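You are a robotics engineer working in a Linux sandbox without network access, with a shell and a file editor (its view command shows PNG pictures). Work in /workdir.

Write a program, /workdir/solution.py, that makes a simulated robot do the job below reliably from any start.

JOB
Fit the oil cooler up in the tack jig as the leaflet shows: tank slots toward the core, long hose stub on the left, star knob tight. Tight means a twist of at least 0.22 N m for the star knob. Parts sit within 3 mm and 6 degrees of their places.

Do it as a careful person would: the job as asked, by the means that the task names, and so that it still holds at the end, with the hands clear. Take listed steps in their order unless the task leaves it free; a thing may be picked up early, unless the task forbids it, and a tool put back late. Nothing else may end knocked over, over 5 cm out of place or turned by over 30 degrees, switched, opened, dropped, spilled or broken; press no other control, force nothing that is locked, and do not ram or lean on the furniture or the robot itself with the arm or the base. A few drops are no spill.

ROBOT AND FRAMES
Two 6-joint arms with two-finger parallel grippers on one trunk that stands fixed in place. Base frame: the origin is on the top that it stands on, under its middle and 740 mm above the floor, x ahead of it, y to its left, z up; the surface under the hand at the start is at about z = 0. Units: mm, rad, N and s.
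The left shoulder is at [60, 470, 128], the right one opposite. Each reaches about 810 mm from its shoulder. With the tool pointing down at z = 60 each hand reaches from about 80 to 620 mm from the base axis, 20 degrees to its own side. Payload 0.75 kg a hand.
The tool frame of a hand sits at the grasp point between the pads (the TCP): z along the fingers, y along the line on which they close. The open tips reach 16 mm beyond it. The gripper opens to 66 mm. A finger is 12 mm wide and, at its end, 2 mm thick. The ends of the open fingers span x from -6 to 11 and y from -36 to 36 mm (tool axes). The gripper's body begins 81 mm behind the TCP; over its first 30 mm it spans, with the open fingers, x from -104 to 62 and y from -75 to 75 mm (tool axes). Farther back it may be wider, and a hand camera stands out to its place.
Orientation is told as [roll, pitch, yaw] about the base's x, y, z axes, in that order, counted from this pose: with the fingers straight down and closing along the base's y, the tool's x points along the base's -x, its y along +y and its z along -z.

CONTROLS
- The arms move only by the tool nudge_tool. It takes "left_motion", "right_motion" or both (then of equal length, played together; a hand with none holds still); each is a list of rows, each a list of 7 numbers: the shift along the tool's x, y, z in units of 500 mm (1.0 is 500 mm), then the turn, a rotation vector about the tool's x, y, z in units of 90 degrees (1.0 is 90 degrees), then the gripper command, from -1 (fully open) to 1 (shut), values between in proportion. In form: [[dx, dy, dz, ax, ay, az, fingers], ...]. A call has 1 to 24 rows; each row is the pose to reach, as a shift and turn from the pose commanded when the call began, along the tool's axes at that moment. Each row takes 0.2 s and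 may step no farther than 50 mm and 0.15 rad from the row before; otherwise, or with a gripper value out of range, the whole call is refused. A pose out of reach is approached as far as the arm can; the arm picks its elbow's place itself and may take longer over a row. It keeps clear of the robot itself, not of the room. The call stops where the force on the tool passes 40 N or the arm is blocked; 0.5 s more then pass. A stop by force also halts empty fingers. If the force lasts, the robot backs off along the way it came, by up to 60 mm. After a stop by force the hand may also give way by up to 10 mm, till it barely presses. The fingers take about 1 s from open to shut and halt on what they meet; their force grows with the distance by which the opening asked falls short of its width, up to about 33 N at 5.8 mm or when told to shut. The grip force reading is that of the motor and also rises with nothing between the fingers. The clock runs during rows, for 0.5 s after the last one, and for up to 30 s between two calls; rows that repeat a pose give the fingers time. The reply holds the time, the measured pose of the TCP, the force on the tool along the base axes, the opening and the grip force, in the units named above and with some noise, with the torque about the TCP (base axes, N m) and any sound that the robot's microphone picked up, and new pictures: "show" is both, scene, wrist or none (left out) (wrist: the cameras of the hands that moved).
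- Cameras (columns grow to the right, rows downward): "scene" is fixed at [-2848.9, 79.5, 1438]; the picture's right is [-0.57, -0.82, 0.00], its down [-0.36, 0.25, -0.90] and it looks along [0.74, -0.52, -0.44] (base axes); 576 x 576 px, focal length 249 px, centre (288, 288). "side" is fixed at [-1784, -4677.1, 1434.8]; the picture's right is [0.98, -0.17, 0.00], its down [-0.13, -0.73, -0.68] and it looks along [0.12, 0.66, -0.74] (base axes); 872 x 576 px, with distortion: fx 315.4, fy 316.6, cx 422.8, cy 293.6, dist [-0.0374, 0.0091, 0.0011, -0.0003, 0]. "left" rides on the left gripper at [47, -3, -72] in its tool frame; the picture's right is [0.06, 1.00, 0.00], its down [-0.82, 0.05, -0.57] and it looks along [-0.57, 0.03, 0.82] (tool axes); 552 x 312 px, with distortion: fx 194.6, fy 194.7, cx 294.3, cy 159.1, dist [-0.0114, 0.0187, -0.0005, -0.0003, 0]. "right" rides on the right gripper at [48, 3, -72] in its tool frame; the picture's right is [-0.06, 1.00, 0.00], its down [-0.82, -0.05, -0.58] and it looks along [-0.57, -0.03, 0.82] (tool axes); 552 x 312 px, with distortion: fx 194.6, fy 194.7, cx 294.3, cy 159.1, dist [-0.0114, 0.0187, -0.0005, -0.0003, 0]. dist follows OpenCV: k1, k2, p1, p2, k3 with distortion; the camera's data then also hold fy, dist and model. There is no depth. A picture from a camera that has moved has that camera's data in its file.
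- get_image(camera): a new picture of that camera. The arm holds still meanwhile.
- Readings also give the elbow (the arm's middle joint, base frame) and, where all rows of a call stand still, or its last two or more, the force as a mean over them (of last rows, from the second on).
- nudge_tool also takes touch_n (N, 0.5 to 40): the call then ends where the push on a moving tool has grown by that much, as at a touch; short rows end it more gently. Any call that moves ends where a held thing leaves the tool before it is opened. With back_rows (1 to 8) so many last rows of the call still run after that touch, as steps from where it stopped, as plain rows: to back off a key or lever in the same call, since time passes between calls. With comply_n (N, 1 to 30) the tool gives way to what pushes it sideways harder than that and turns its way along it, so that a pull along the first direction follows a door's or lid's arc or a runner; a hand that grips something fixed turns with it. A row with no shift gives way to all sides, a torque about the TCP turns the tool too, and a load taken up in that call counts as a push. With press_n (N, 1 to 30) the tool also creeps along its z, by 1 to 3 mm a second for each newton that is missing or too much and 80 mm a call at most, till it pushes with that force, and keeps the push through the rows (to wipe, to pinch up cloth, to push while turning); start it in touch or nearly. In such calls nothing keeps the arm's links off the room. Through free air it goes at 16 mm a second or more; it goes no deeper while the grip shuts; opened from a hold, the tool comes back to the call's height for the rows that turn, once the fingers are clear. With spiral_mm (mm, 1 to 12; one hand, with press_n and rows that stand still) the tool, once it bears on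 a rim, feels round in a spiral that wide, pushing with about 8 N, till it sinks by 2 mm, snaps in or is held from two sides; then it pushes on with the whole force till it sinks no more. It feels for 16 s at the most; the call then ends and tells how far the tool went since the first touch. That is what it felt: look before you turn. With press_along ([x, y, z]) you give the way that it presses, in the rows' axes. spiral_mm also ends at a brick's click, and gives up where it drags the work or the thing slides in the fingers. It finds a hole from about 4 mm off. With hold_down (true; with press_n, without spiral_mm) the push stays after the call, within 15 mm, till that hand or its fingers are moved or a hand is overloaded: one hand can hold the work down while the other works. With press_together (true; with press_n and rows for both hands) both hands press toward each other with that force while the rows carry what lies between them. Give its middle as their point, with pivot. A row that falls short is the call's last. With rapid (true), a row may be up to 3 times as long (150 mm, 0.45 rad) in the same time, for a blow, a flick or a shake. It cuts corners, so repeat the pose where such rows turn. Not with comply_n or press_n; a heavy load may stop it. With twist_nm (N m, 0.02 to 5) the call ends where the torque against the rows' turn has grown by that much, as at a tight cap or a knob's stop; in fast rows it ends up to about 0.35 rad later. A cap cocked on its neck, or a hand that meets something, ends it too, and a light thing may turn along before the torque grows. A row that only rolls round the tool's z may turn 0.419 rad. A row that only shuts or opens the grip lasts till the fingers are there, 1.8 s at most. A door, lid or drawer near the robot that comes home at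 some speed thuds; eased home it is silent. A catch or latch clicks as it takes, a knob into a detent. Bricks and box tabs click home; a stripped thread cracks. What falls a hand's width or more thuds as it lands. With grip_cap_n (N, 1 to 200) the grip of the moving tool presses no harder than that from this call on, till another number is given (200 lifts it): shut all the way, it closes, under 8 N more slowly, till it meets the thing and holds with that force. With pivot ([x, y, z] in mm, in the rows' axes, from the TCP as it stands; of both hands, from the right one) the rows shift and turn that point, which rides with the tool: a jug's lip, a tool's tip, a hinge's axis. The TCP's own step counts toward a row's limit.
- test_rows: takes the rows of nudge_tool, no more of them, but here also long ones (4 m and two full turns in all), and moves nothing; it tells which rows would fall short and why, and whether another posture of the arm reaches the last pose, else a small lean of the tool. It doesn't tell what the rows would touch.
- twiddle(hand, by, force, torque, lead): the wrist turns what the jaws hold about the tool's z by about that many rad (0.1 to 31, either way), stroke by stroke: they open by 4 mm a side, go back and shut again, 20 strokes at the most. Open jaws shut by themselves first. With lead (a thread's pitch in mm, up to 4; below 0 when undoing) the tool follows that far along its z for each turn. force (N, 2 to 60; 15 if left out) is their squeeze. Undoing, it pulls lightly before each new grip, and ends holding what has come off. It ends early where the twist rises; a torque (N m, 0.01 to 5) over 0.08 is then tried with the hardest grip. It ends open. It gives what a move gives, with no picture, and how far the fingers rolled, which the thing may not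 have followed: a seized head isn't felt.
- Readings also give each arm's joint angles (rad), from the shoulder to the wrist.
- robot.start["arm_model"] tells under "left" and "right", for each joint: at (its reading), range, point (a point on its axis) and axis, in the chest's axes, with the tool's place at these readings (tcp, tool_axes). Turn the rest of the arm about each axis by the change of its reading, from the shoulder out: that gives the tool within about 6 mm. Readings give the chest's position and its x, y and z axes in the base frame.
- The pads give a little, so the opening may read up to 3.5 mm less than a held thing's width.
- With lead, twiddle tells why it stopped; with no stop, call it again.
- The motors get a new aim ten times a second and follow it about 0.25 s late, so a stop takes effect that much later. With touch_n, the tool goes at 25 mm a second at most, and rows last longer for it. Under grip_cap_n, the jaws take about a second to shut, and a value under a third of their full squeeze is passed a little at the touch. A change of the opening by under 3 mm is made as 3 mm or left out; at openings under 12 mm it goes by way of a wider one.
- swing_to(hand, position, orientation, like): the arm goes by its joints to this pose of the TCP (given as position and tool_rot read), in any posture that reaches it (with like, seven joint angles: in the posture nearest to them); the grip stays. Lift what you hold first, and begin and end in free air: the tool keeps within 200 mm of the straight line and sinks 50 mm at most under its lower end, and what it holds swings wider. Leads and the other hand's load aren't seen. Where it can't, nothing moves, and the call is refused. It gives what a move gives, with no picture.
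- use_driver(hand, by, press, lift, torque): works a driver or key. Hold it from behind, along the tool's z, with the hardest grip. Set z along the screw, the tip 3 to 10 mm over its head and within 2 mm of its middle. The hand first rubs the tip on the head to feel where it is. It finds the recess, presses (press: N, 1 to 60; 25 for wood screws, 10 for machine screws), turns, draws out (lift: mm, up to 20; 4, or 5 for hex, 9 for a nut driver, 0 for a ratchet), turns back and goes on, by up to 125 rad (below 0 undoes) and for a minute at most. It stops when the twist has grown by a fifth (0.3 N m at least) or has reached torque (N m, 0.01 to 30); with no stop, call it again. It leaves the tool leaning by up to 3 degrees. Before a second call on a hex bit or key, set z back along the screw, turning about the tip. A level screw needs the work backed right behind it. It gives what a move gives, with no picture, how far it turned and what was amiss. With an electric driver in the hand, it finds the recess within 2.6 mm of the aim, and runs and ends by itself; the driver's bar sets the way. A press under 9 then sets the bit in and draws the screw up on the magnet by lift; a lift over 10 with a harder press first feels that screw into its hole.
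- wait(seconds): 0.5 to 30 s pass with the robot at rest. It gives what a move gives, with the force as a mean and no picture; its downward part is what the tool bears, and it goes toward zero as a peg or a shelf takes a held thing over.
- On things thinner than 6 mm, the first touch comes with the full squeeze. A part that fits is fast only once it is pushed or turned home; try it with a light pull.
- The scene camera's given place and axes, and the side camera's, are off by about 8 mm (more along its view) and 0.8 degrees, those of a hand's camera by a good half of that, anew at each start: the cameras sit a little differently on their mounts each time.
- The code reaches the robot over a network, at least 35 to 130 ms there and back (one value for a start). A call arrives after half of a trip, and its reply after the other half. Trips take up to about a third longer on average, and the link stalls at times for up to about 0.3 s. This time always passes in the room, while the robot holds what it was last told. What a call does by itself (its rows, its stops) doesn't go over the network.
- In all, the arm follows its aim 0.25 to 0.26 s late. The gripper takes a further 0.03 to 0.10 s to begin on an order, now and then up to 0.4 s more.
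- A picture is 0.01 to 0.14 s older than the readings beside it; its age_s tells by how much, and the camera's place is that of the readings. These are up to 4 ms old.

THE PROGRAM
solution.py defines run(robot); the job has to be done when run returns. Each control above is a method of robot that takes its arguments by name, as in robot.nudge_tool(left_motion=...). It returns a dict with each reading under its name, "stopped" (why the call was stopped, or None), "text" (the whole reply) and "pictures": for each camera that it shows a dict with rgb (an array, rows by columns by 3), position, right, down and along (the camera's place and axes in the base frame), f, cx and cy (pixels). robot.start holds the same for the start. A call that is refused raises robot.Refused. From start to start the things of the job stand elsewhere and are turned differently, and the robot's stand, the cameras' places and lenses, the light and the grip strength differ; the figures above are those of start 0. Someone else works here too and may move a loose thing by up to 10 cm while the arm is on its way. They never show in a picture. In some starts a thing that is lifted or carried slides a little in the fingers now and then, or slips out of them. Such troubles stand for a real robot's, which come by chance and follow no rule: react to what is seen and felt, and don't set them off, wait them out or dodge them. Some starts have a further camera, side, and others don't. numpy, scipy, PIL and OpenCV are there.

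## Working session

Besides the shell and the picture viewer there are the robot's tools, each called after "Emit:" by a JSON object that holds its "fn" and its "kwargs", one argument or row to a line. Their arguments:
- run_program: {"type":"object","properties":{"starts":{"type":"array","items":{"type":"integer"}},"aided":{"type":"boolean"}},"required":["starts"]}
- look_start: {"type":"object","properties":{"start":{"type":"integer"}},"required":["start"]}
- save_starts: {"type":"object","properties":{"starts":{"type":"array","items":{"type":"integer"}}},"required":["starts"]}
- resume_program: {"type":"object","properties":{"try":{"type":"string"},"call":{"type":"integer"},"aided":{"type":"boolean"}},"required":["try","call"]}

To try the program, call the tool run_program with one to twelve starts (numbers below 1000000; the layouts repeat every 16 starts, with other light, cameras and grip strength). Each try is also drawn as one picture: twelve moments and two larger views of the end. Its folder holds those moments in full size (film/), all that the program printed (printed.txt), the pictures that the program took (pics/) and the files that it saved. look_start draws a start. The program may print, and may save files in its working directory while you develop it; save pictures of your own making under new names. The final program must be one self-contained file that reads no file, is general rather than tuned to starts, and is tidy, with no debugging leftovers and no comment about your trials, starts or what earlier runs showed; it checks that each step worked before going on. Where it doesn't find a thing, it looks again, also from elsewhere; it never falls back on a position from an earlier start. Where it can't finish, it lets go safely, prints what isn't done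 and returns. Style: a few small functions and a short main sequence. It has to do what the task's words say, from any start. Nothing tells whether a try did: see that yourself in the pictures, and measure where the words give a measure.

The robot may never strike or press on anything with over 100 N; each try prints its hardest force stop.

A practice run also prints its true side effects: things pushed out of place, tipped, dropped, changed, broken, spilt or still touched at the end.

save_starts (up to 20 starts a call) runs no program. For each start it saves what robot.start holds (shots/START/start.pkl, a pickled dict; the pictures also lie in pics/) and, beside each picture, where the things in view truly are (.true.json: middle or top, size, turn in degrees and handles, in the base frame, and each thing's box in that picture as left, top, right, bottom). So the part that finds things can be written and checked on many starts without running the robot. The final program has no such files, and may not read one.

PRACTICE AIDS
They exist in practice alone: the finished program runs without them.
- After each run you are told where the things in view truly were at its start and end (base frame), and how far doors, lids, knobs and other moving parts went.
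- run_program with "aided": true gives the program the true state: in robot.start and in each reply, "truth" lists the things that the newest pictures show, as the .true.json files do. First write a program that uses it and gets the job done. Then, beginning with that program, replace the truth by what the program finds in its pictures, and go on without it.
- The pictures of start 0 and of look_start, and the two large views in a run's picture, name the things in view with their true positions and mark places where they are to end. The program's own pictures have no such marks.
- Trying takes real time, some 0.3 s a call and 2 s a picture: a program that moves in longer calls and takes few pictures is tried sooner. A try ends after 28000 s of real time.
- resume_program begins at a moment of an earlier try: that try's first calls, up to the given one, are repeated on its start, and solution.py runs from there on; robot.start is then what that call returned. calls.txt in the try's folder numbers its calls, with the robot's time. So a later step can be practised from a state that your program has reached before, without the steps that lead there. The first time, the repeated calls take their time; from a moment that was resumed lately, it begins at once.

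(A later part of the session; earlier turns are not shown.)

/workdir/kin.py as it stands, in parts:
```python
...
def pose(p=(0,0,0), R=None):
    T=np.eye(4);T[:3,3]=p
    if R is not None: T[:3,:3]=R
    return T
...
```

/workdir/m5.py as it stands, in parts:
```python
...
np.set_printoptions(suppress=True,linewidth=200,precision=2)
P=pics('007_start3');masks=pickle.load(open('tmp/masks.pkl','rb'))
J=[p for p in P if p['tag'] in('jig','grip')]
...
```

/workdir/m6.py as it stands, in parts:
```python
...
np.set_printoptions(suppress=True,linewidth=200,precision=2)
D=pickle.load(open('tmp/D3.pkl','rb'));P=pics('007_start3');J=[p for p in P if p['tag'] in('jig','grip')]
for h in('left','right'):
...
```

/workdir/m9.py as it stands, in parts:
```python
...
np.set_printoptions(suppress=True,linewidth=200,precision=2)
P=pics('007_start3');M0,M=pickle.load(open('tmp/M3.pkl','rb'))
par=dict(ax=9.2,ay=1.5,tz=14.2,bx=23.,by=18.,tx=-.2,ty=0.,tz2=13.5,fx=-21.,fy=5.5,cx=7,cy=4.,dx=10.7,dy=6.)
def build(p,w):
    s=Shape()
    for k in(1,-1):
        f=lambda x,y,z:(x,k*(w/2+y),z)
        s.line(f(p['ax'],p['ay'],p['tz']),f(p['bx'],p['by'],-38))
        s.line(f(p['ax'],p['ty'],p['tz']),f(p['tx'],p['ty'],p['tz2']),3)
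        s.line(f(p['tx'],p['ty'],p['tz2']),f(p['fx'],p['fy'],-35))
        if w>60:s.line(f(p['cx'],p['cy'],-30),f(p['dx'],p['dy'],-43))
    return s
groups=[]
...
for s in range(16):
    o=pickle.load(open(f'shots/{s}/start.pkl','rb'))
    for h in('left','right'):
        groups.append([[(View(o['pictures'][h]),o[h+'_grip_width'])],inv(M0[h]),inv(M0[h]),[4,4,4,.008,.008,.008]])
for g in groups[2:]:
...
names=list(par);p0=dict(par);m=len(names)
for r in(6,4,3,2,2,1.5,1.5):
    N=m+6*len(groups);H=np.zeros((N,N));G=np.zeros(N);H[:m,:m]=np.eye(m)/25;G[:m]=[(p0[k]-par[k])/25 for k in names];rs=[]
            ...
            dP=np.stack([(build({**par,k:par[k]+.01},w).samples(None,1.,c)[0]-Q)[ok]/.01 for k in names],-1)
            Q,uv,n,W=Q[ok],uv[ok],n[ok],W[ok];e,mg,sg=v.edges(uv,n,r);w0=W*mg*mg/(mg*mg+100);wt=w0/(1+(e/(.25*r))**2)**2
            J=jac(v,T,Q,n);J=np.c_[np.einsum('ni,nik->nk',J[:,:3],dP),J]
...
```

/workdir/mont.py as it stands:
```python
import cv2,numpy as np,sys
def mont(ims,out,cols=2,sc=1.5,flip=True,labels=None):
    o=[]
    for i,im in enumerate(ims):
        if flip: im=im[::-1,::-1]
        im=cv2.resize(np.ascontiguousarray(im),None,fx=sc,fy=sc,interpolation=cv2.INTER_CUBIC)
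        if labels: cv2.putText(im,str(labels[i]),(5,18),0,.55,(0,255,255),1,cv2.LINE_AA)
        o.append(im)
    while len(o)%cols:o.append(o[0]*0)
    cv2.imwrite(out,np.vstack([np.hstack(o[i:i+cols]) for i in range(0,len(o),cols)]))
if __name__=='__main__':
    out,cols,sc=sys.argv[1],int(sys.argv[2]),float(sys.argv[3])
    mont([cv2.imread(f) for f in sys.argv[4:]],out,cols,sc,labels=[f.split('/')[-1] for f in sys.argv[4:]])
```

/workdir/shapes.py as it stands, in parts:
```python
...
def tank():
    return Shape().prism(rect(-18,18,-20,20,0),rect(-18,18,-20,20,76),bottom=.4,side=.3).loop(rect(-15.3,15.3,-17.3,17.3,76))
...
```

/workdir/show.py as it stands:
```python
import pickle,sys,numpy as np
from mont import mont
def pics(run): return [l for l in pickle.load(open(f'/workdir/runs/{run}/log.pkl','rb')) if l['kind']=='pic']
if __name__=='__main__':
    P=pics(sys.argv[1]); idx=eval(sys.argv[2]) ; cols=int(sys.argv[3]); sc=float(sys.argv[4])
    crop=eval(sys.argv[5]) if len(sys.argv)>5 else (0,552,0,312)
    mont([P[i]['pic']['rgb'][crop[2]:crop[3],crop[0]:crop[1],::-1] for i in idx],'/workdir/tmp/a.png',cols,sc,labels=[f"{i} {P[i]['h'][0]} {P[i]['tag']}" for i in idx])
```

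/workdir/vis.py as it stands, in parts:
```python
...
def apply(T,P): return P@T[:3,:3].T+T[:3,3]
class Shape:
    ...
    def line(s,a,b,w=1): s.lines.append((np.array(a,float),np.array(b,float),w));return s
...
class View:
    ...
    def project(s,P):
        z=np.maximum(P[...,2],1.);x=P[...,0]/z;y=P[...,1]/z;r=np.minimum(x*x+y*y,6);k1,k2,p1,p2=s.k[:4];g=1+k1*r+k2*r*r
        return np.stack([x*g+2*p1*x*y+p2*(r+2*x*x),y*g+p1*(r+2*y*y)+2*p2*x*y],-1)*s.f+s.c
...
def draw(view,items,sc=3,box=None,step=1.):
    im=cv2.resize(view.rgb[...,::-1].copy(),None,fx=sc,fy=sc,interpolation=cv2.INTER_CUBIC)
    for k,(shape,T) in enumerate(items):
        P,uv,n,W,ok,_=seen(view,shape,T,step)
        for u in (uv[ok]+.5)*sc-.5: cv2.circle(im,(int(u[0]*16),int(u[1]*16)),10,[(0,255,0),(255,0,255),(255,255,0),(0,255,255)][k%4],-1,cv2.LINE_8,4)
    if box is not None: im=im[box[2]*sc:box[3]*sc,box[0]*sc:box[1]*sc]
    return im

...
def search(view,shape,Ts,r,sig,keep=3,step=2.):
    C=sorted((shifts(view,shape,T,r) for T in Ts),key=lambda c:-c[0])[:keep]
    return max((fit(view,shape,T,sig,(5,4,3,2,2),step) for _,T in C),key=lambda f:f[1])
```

View /workdir/tmp/a.png

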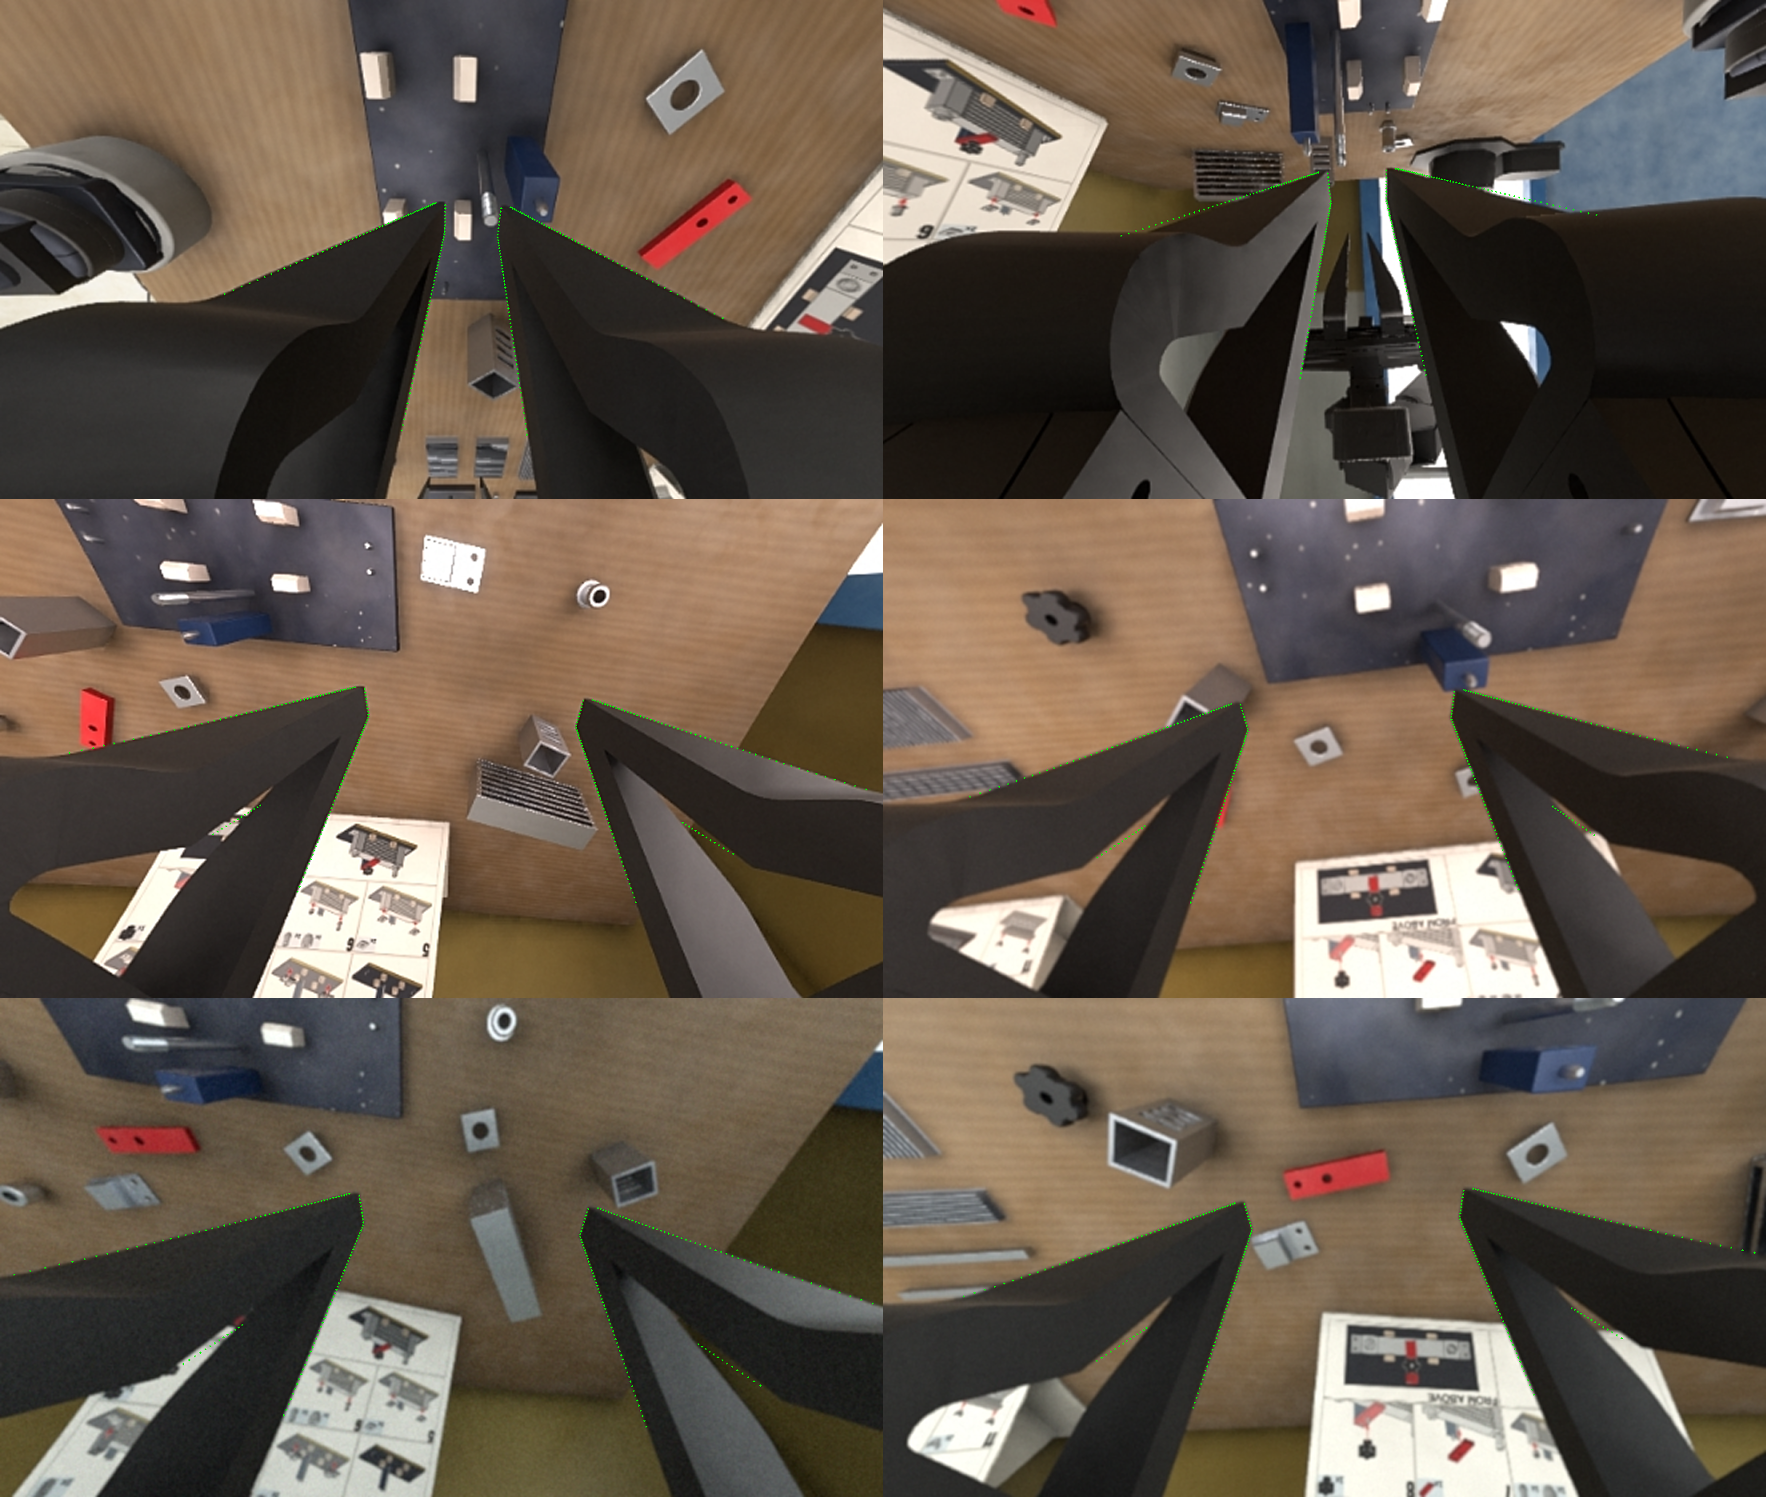

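```bash
cd /workdir; python3 - <<'EOF'
s=open('m9.py').read()
s=s.replace("par=dict(ax=9.2,ay=1.5,tz=14.2,bx=23.,by=18.,tx=-.2,ty=0.,tz2=13.5,fx=-21.,fy=5.5,cx=7,cy=4.,dx=10.7,dy=6.)","par=dict(ax=9,ay=2,tz=14.2,bx=19.,by=18.,tx=-.7,ty=0.,fx=-19.,fy=4.7)")
s=s.replace("p['by'],-38","p['by'],-30").replace("p['tz2']","p['tz']")
s=s.replace("        if w>60:s.line(f(p['cx'],p['cy'],-30),f(p['dx'],p['dy'],-43))\n","")
s=s.replace("[4,4,4,.008,.008,.008]","[4,4,6,.006,.006,.006]")
s=s.replace("for r in(6,4,3,2,2,1.5,1.5):","for r in(8,8,6,6,4,3,2,2,2,2):")
s=s.replace("w0=W*mg*mg/(mg*mg+100)","w0=W*mg*mg/(mg*mg+25)")
s+="""
T=groups[1][1]
mont([draw(v,[(build(par,w),g[1])],2) for g in groups[:2] for v,w in g[0][2:]],'tmp/a.png',2,.8,False)
"""
open('m9.py','w').write(s)
EOF
python3 m9.py
```

```text
ax=8.77(0.42) ay=1.69(0.39) tz=13.73(0.67) bx=17.47(0.44) by=21.07(0.33) tx=-1.11(0.41) ty=-0.19(0.05) fx=-18.87(0.49) fy=4.77(0.10)
[0.91 0.9  0.88 0.91 0.88 0.75 0.91 0.86 0.9  0.66 0.69 0.7  0.95 0.83 0.86 0.91 0.89 0.94 0.91 0.92 0.84 0.92 0.91 0.87 0.84 0.89 0.94 0.91 0.88 0.91 0.88 0.84 0.91 0.93 0.86 0.93 0.93 0.87 0.91
 0.83 0.85 0.92 0.37 0.88]
[ 0.26 -0.71  0.29 -1.32 -1.57  2.23] [ 46.66  -2.77 -65.26]
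[ 0.27 -0.75  1.15  0.07 -1.67  2.92] [ 40.47   1.96 -72.54]
[ 0.78 -1.41  1.42 -0.25  1.22 -2.12] [ 47.14  -3.62 -72.63]
[-1.83  0.8   2.25  5.95 -0.34 -6.12] [ 49.25   4.63 -73.56]
[ 0.97  1.25 -2.86 -6.39 -2.11  1.42] [ 46.86  -3.8  -67.59]
[ 0.06  0.19 -0.07 -4.71  0.7  -5.66] [ 47.54   2.63 -72.02]
[ 4.05 -0.2  -3.25  5.71  0.85  6.66] [ 45.22  -6.78 -68.15]
[ 1.7  -3.71 -1.51  1.86 -2.68  5.06] [ 43.61   0.78 -73.1 ]
[ 0.03  2.35 -4.87 -3.65  1.31  3.76] [ 46.66  -2.86 -65.32]
[ 0.45 -5.99 -3.74  4.23  6.33  6.13] [ 40.4    1.84 -72.61]
[-1.87  3.13  1.27 -0.46 -2.17 -4.99] [ 50.91  -1.19 -69.91]
[ 4.57 -0.7  -3.78  3.83  3.17  2.65] [ 44.93  -2.05 -69.53]
[-4.01  2.14  2.18  7.27 -1.69  1.94] [ 50.78   0.94 -71.19]
[ 4.59  0.91 -1.03 -3.3   6.92 -8.14] [ 47.89  -1.88 -70.82]
[-0.31 -2.97  2.8  -2.74 -0.24 -8.81] [ 46.71  -2.53 -74.66]
[2.97 3.44 3.95 2.72 6.59 3.57] [ 52.67   0.04 -73.45]
[-4.37  4.09  5.42 -4.2  -2.24  4.51] [ 54.25   1.07 -72.76]
[ 4.99 -1.35 -0.26  3.93  0.23 -6.43] [ 46.49  -2.37 -72.74]
[ 0.19 -0.81 -7.1   3.6  -3.4  10.11] [ 42.75  -2.73 -65.34]
[ 0.26 -0.4   2.86 -2.31  9.63  0.38] [ 48.74   2.53 -74.76]
[-1.18  1.35 10.28 -1.82 -0.39 -4.05] [ 54.58  -2.11 -78.3 ]
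[-1.11  4.86 -0.38 -6.61  9.96  6.1 ] [ 51.12   3.99 -69.1 ]
[ 0.85 -1.31 -1.53 -0.79 -5.37 -1.57] [ 45.52  -3.59 -70.15]
[-1.99  3.14 -0.39 -2.68  5.7  -1.86] [ 49.64   4.81 -70.06]
[ 0.78  3.07 -1.61 -2.91  3.97 -5.54] [ 49.07  -3.73 -67.58]
[ 1.72  5.64 -4.32  5.47  4.09  4.34] [ 49.61   1.05 -65.41]
[-3.47 -3.32 10.27  5.34 -0.04 -2.75] [ 50.96   0.39 -80.96]
[-1.89 -1.54  2.46 -4.9  -0.28 -0.84] [ 47.44   4.58 -75.09]
[ 2.27 -0.11 -6.84 10.04 -0.77  0.48] [ 43.31  -4.87 -65.17]
[ 3.48 -0.44  0.63 -0.72 -0.4   3.38] [ 47.61  -0.79 -72.96]
[ -0.76   0.83 -14.12  -0.77  -5.36   4.57] [ 40.16  -1.58 -58.63]
[-2.11  0.38 -3.53 -1.21  2.81  2.63] [ 45.58   4.68 -69.08]
[-1.5   6.23 -9.84 -4.05  2.94 -4.95] [ 47.1   -1.33 -59.03]
[ 3.81  1.16 11.5   2.74  2.3  -1.84] [ 55.22  -0.64 -80.91]
```

View /workdir/tmp/a.png

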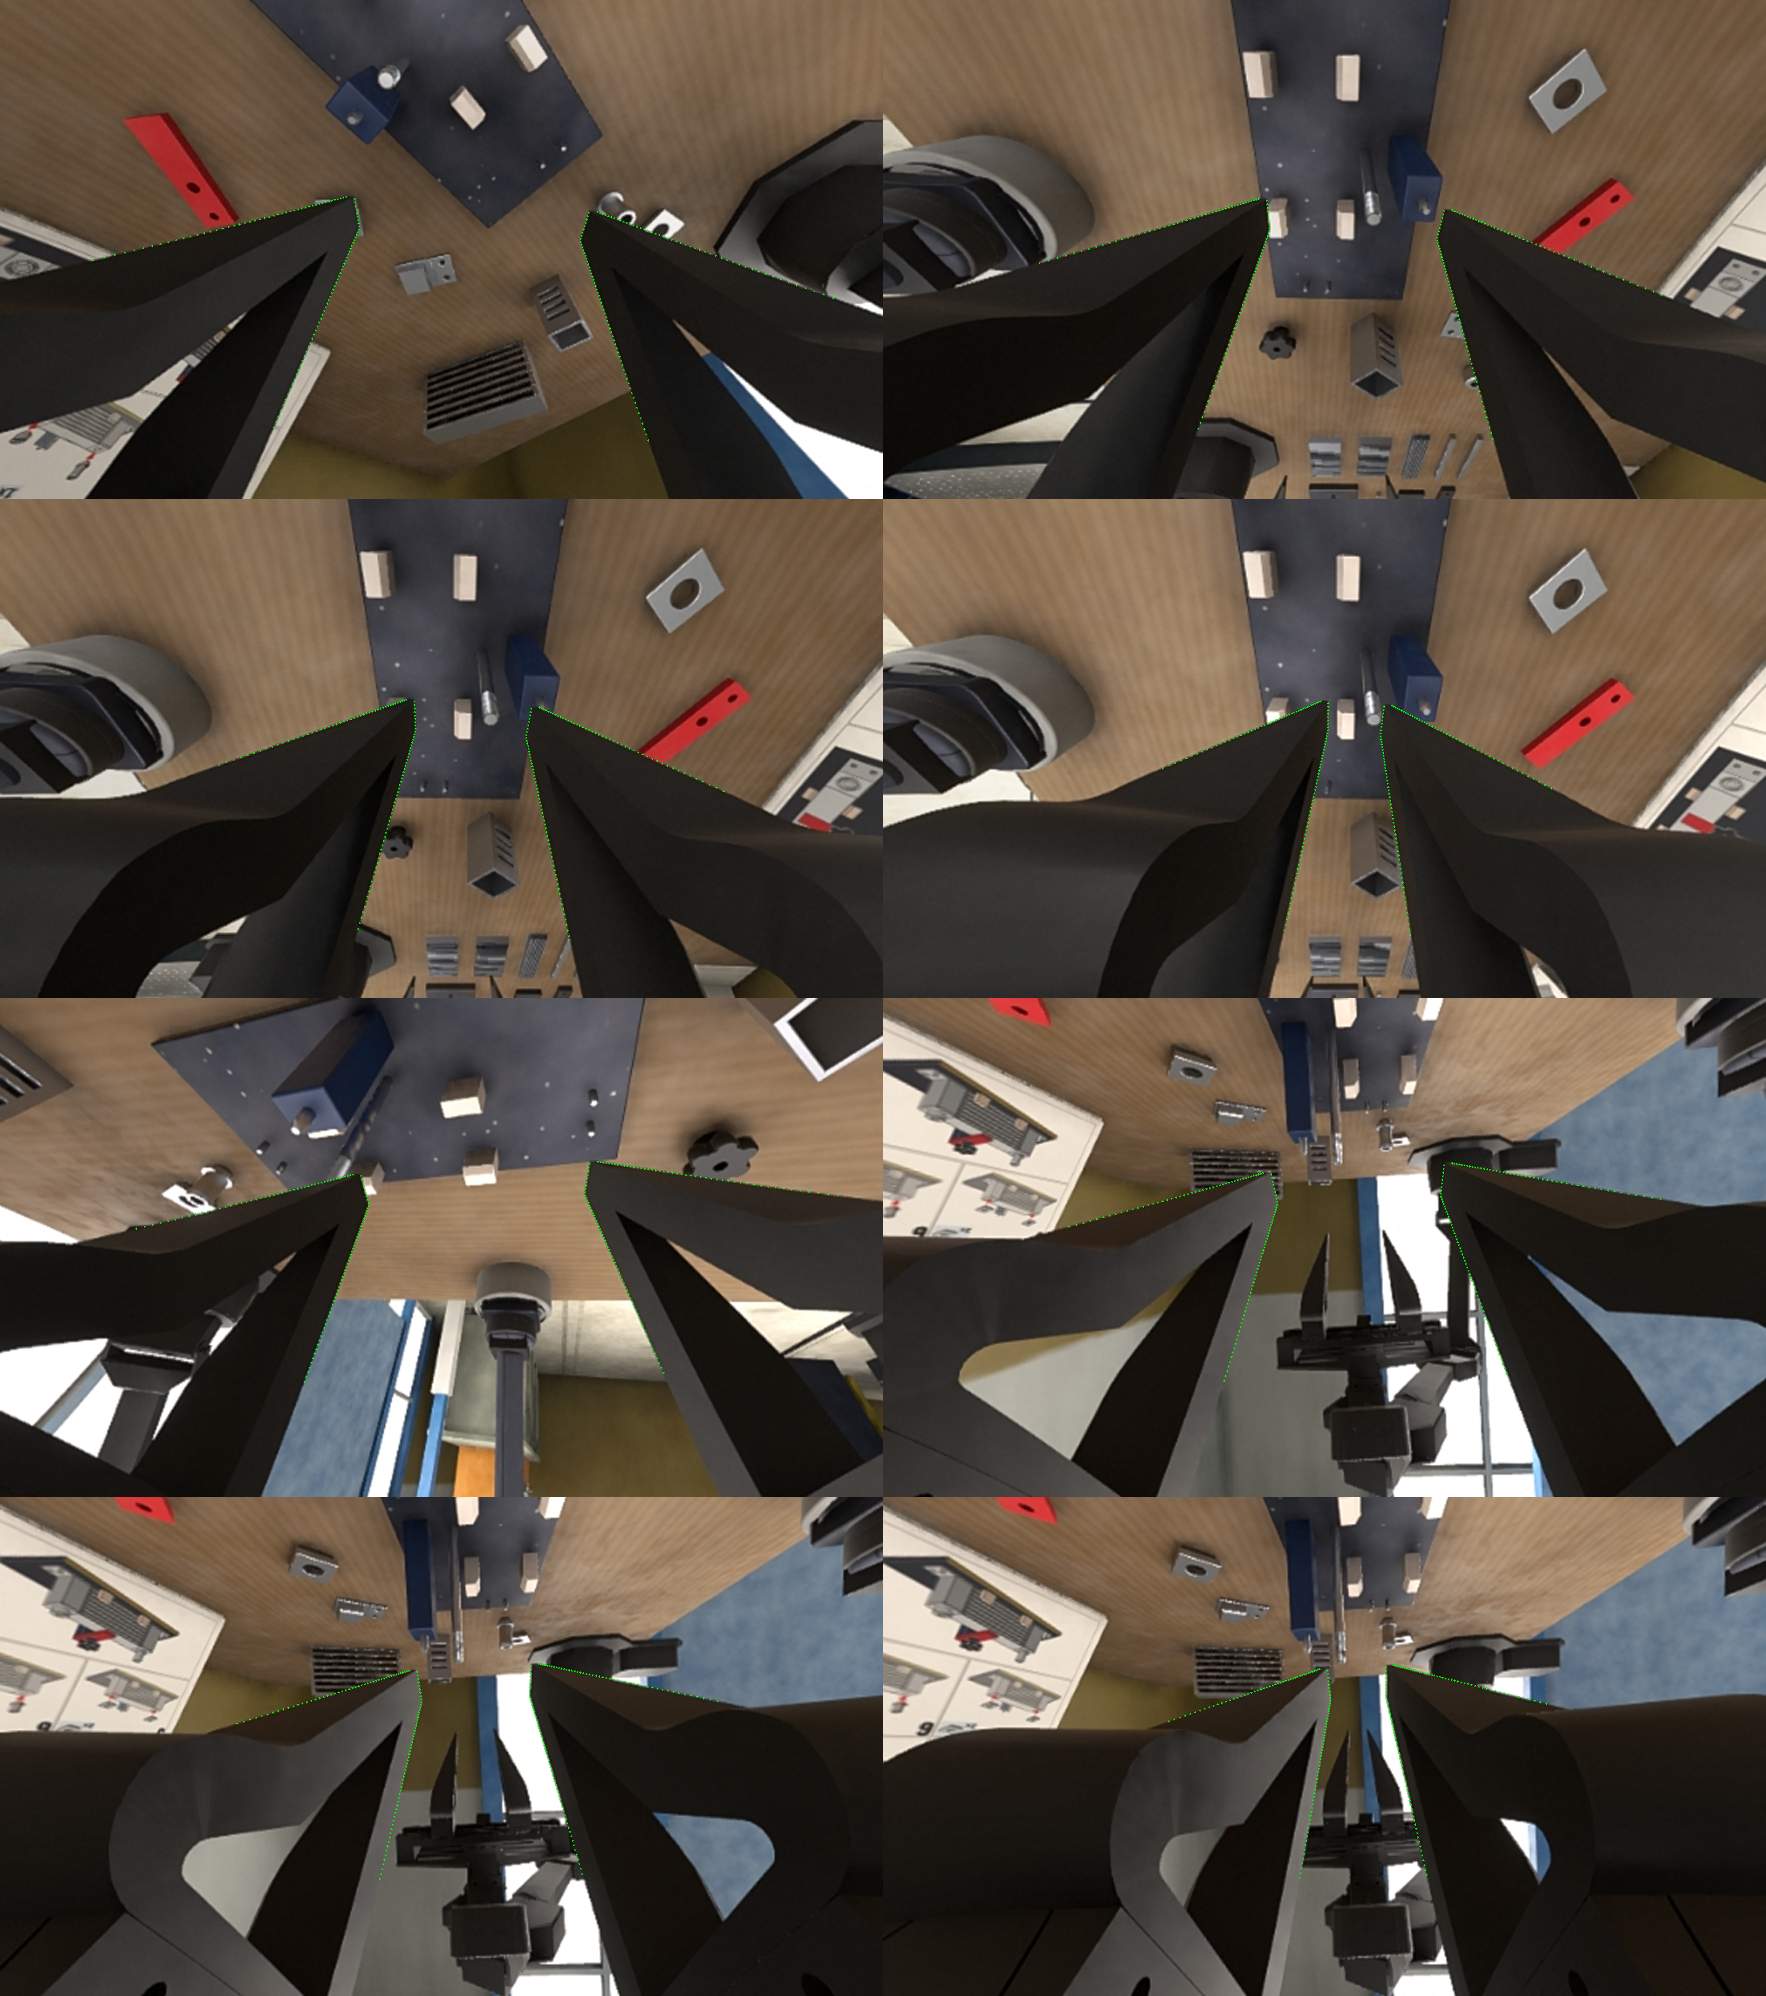

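```bash
cd /workdir; cat > m10.py <<'EOF'
from shapes import *
from show import *
import pickle,json,glob
np.set_printoptions(suppress=True,linewidth=200,precision=2)
P=pics('007_start3');M0,M=pickle.load(open('tmp/M3.pkl','rb'))
def things(s):
    D={}
    for f in glob.glob(f'shots/{s}/pics/*.true.json'):
        for t in json.load(open(f))['things']: D[(t['name'],*t['centre'])]=t
    return list(D.values())
if __name__=='__main__':
  for s in range(16):
    o=pickle.load(open(f'shots/{s}/start.pkl','rb'))
    T=things(s);print(s,o['left_position'],o['right_position'],[(t['name'],t['centre'],t['size'],t['yaw']) for t in T if t['name']=='leaflet'],max((t['centre'][0],t['centre'][1],t['name']) for t in T if t['name']!='leaflet' and t['centre'][1]>-400))
  print([(t['name'],t['centre'],t['size'],t['yaw']) for t in things(3)])
  D=pickle.load(open('tmp/D3.pkl','rb'))
  ims=[]
  for i,p in enumerate(P):
    if p['tag']!='slotted tank':continue
    t=min((t for t in things(3) if t['name']=='slotted tank'),key=lambda t:np.linalg.norm(p['read'][:2,3]-t['centre'][:2]))
    v=View(p['pic']);v.free=pickle.load(open('tmp/masks.pkl','rb'))[p['h']]
    W=pose([*t['centre'][:2],0],rz(np.radians(t['yaw'])));T=inv(p['read']@M[p['h']])@W
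    T,q,H=search(v,tank(),[T@pose([0,0,z]) for z in(-15,-8,0,8,15)],35,[10,10,10,.06,.06,.1])
    eye=inv(T)[:3,3];print(i,round(q,2),eye)
    for x in(18,-18):
        y,z=np.meshgrid(np.arange(-22,22,.25),np.arange(78,-2,-.25));uv=v.project(apply(T,np.stack([x+0*y,y,z],-1))).astype(np.float32)
        im=cv2.remap(v.rgb,uv[...,0],uv[...,1],cv2.INTER_CUBIC)[...,::-1].copy()
        if eye[0]*np.sign(x)>22:
            for zz in range(0,80,10):cv2.line(im,(0,(78-zz)*4),(10,(78-zz)*4),(0,255,255))
            cv2.putText(im,f'{i} {x}',(20,20),0,.5,(0,255,0));ims.append(im)
  mont(ims,'tmp/a.png',len(ims),1.2,False)
EOF
python3 m10.py
```

```text
0 [294.7, 296.9, 305.0] [288.1, -20.5, 214.2] [('leaflet', [701.0, 68.0, 133.0], [420.0, 193.0, 265.0], -89.0)] (516.0, 384.0, 'small core')
1 [306.7, 284.5, 304.8] [347.3, -61.2, 214.4] [('leaflet', [700.0, 76.0, 133.0], [420.0, 193.0, 265.0], -99.0)] (482.0, -246.0, 'short threaded boss')
2 [392.4, 264.5, 215.8] [288.9, -10.1, 214.0] [('leaflet', [687.0, 155.0, 133.0], [420.0, 193.0, 265.0], -89.0)] (504.0, 287.0, 'small core')
3 [295.9, 367.5, 259.1] [289.2, 4.5, 213.8] [('leaflet', [711.0, -5.0, 133.0], [420.0, 193.0, 265.0], -90.0)] (506.0, 381.0, 'small core')
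4 [314.0, 276.3, 305.9] [286.9, -34.7, 234.7] [('leaflet', [698.0, 11.0, 133.0], [420.0, 193.0, 265.0], -87.0)] (493.0, 164.0, 'tank lid')
5 [316.3, 274.0, 319.6] [348.1, -57.0, 214.3] [('leaflet', [724.0, -4.0, 133.0], [420.0, 193.0, 265.0], -88.0)] (571.0, -58.0, 'tank lid')
6 [406.7, 333.0, 257.1] [286.9, -32.8, 237.7] [('leaflet', [676.0, -48.0, 133.0], [420.0, 193.0, 265.0], -93.0)] (556.0, 378.0, 'small core')
7 [334.3, 295.8, 264.6] [284.5, -48.2, 252.5] [] (507.0, 65.0, 'tank lid')
8 [331.8, 254.0, 279.4] [288.7, -4.9, 214.0] [('leaflet', [671.0, -42.0, 133.0], [420.0, 193.0, 265.0], -109.0)] (508.0, 405.0, 'small core')
9 [278.1, 218.9, 307.5] [288.1, -23.1, 235.4] [('leaflet', [675.0, 78.0, 133.0], [420.0, 193.0, 265.0], -89.0)] (511.0, 368.0, 'small core')
10 [290.9, 301.6, 339.6] [288.5, -5.4, 214.2] [('leaflet', [687.0, 106.0, 133.0], [420.0, 193.0, 265.0], -88.0)] (460.0, -49.0, 'hold-down strap')
11 [288.8, 303.0, 316.4] [289.5, 11.6, 200.9] [] (547.0, 292.0, 'small core')
12 [295.8, 194.7, 299.3] [288.4, -23.2, 258.0] [] (557.0, 333.0, 'small core')
13 [399.3, 335.0, 241.4] [348.0, -61.3, 213.7] [('leaflet', [688.0, 94.0, 133.0], [420.0, 193.0, 265.0], -79.0)] (486.0, 189.0, 'tank lid')
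14 [281.2, 215.3, 299.0] [340.0, -91.4, 215.1] [('leaflet', [690.0, 24.0, 133.0], [420.0, 193.0, 265.0], -91.0)] (527.0, 447.0, 'small core')
15 [361.8, 207.6, 215.4] [346.6, -63.7, 213.7] [('leaflet', [688.0, -67.0, 133.0], [420.0, 193.0, 265.0], -105.0)] (494.0, 379.0, 'small core')
[('small core', [506.0, 381.0, 43.0], [160.0, 40.0, 86.0], -18.0), ('hold-down strap', [487.0, -15.0, 5.0], [26.0, 94.0, 10.0], -34.0), ('foot plate', [429.0, 204.0, 8.0], [62.0, 40.0, 16.0], 148.0), ('slotted tank', [343.0, 335.0, 38.0], [36.0, 40.0, 76.0], 81.0), ('foot plate', [426.0, -154.0, 8.0], [62.0, 40.0, 16.0], 172.0), ('slotted tank', [310.0, -160.0, 38.0], [36.0, 40.0, 76.0], -135.0), ('tank lid', [432.0, 94.0, 6.0], [36.0, 40.0, 12.0], 138.0), ('long hose stub', [230.0, 271.0, 22.0], [26.0, 26.0, 44.0], 132.0), ('short threaded boss', [446.0, -237.0, 12.0], [26.0, 26.0, 24.0], -129.0), ('star knob', [200.0, -169.0, 14.0], [42.0, 38.0, 27.0], 125.0), ('tack jig', [271.0, 50.0, 61.0], [310.0, 135.0, 122.0], -90.0), ('leaflet', [711.0, -5.0, 133.0], [420.0, 193.0, 265.0], -90.0)]
12 0.93 [ -8.21 -32.5  191.52]
13 0.82 [-45.92   2.37 189.02]
14 0.82 [-18.04  36.84 188.47]
15 0.85 [ 30.39  19.83 191.43]
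16 0.86 [ 53.3  -31.09 181.61]
17 0.71 [ 30.24 -93.41 158.26]
56 0.7 [-75.71  73.72 146.2 ]
57 0.83 [ 30.91  85.89 172.02]
58 0.71 [ 74.56  44.58 172.9 ]
59 0.66 [ 66.6 -20.3 184.6]
60 0.82 [  0.97 -42.36 198.96]
61 0.85 [-59.98 -36.9  189.79]
```

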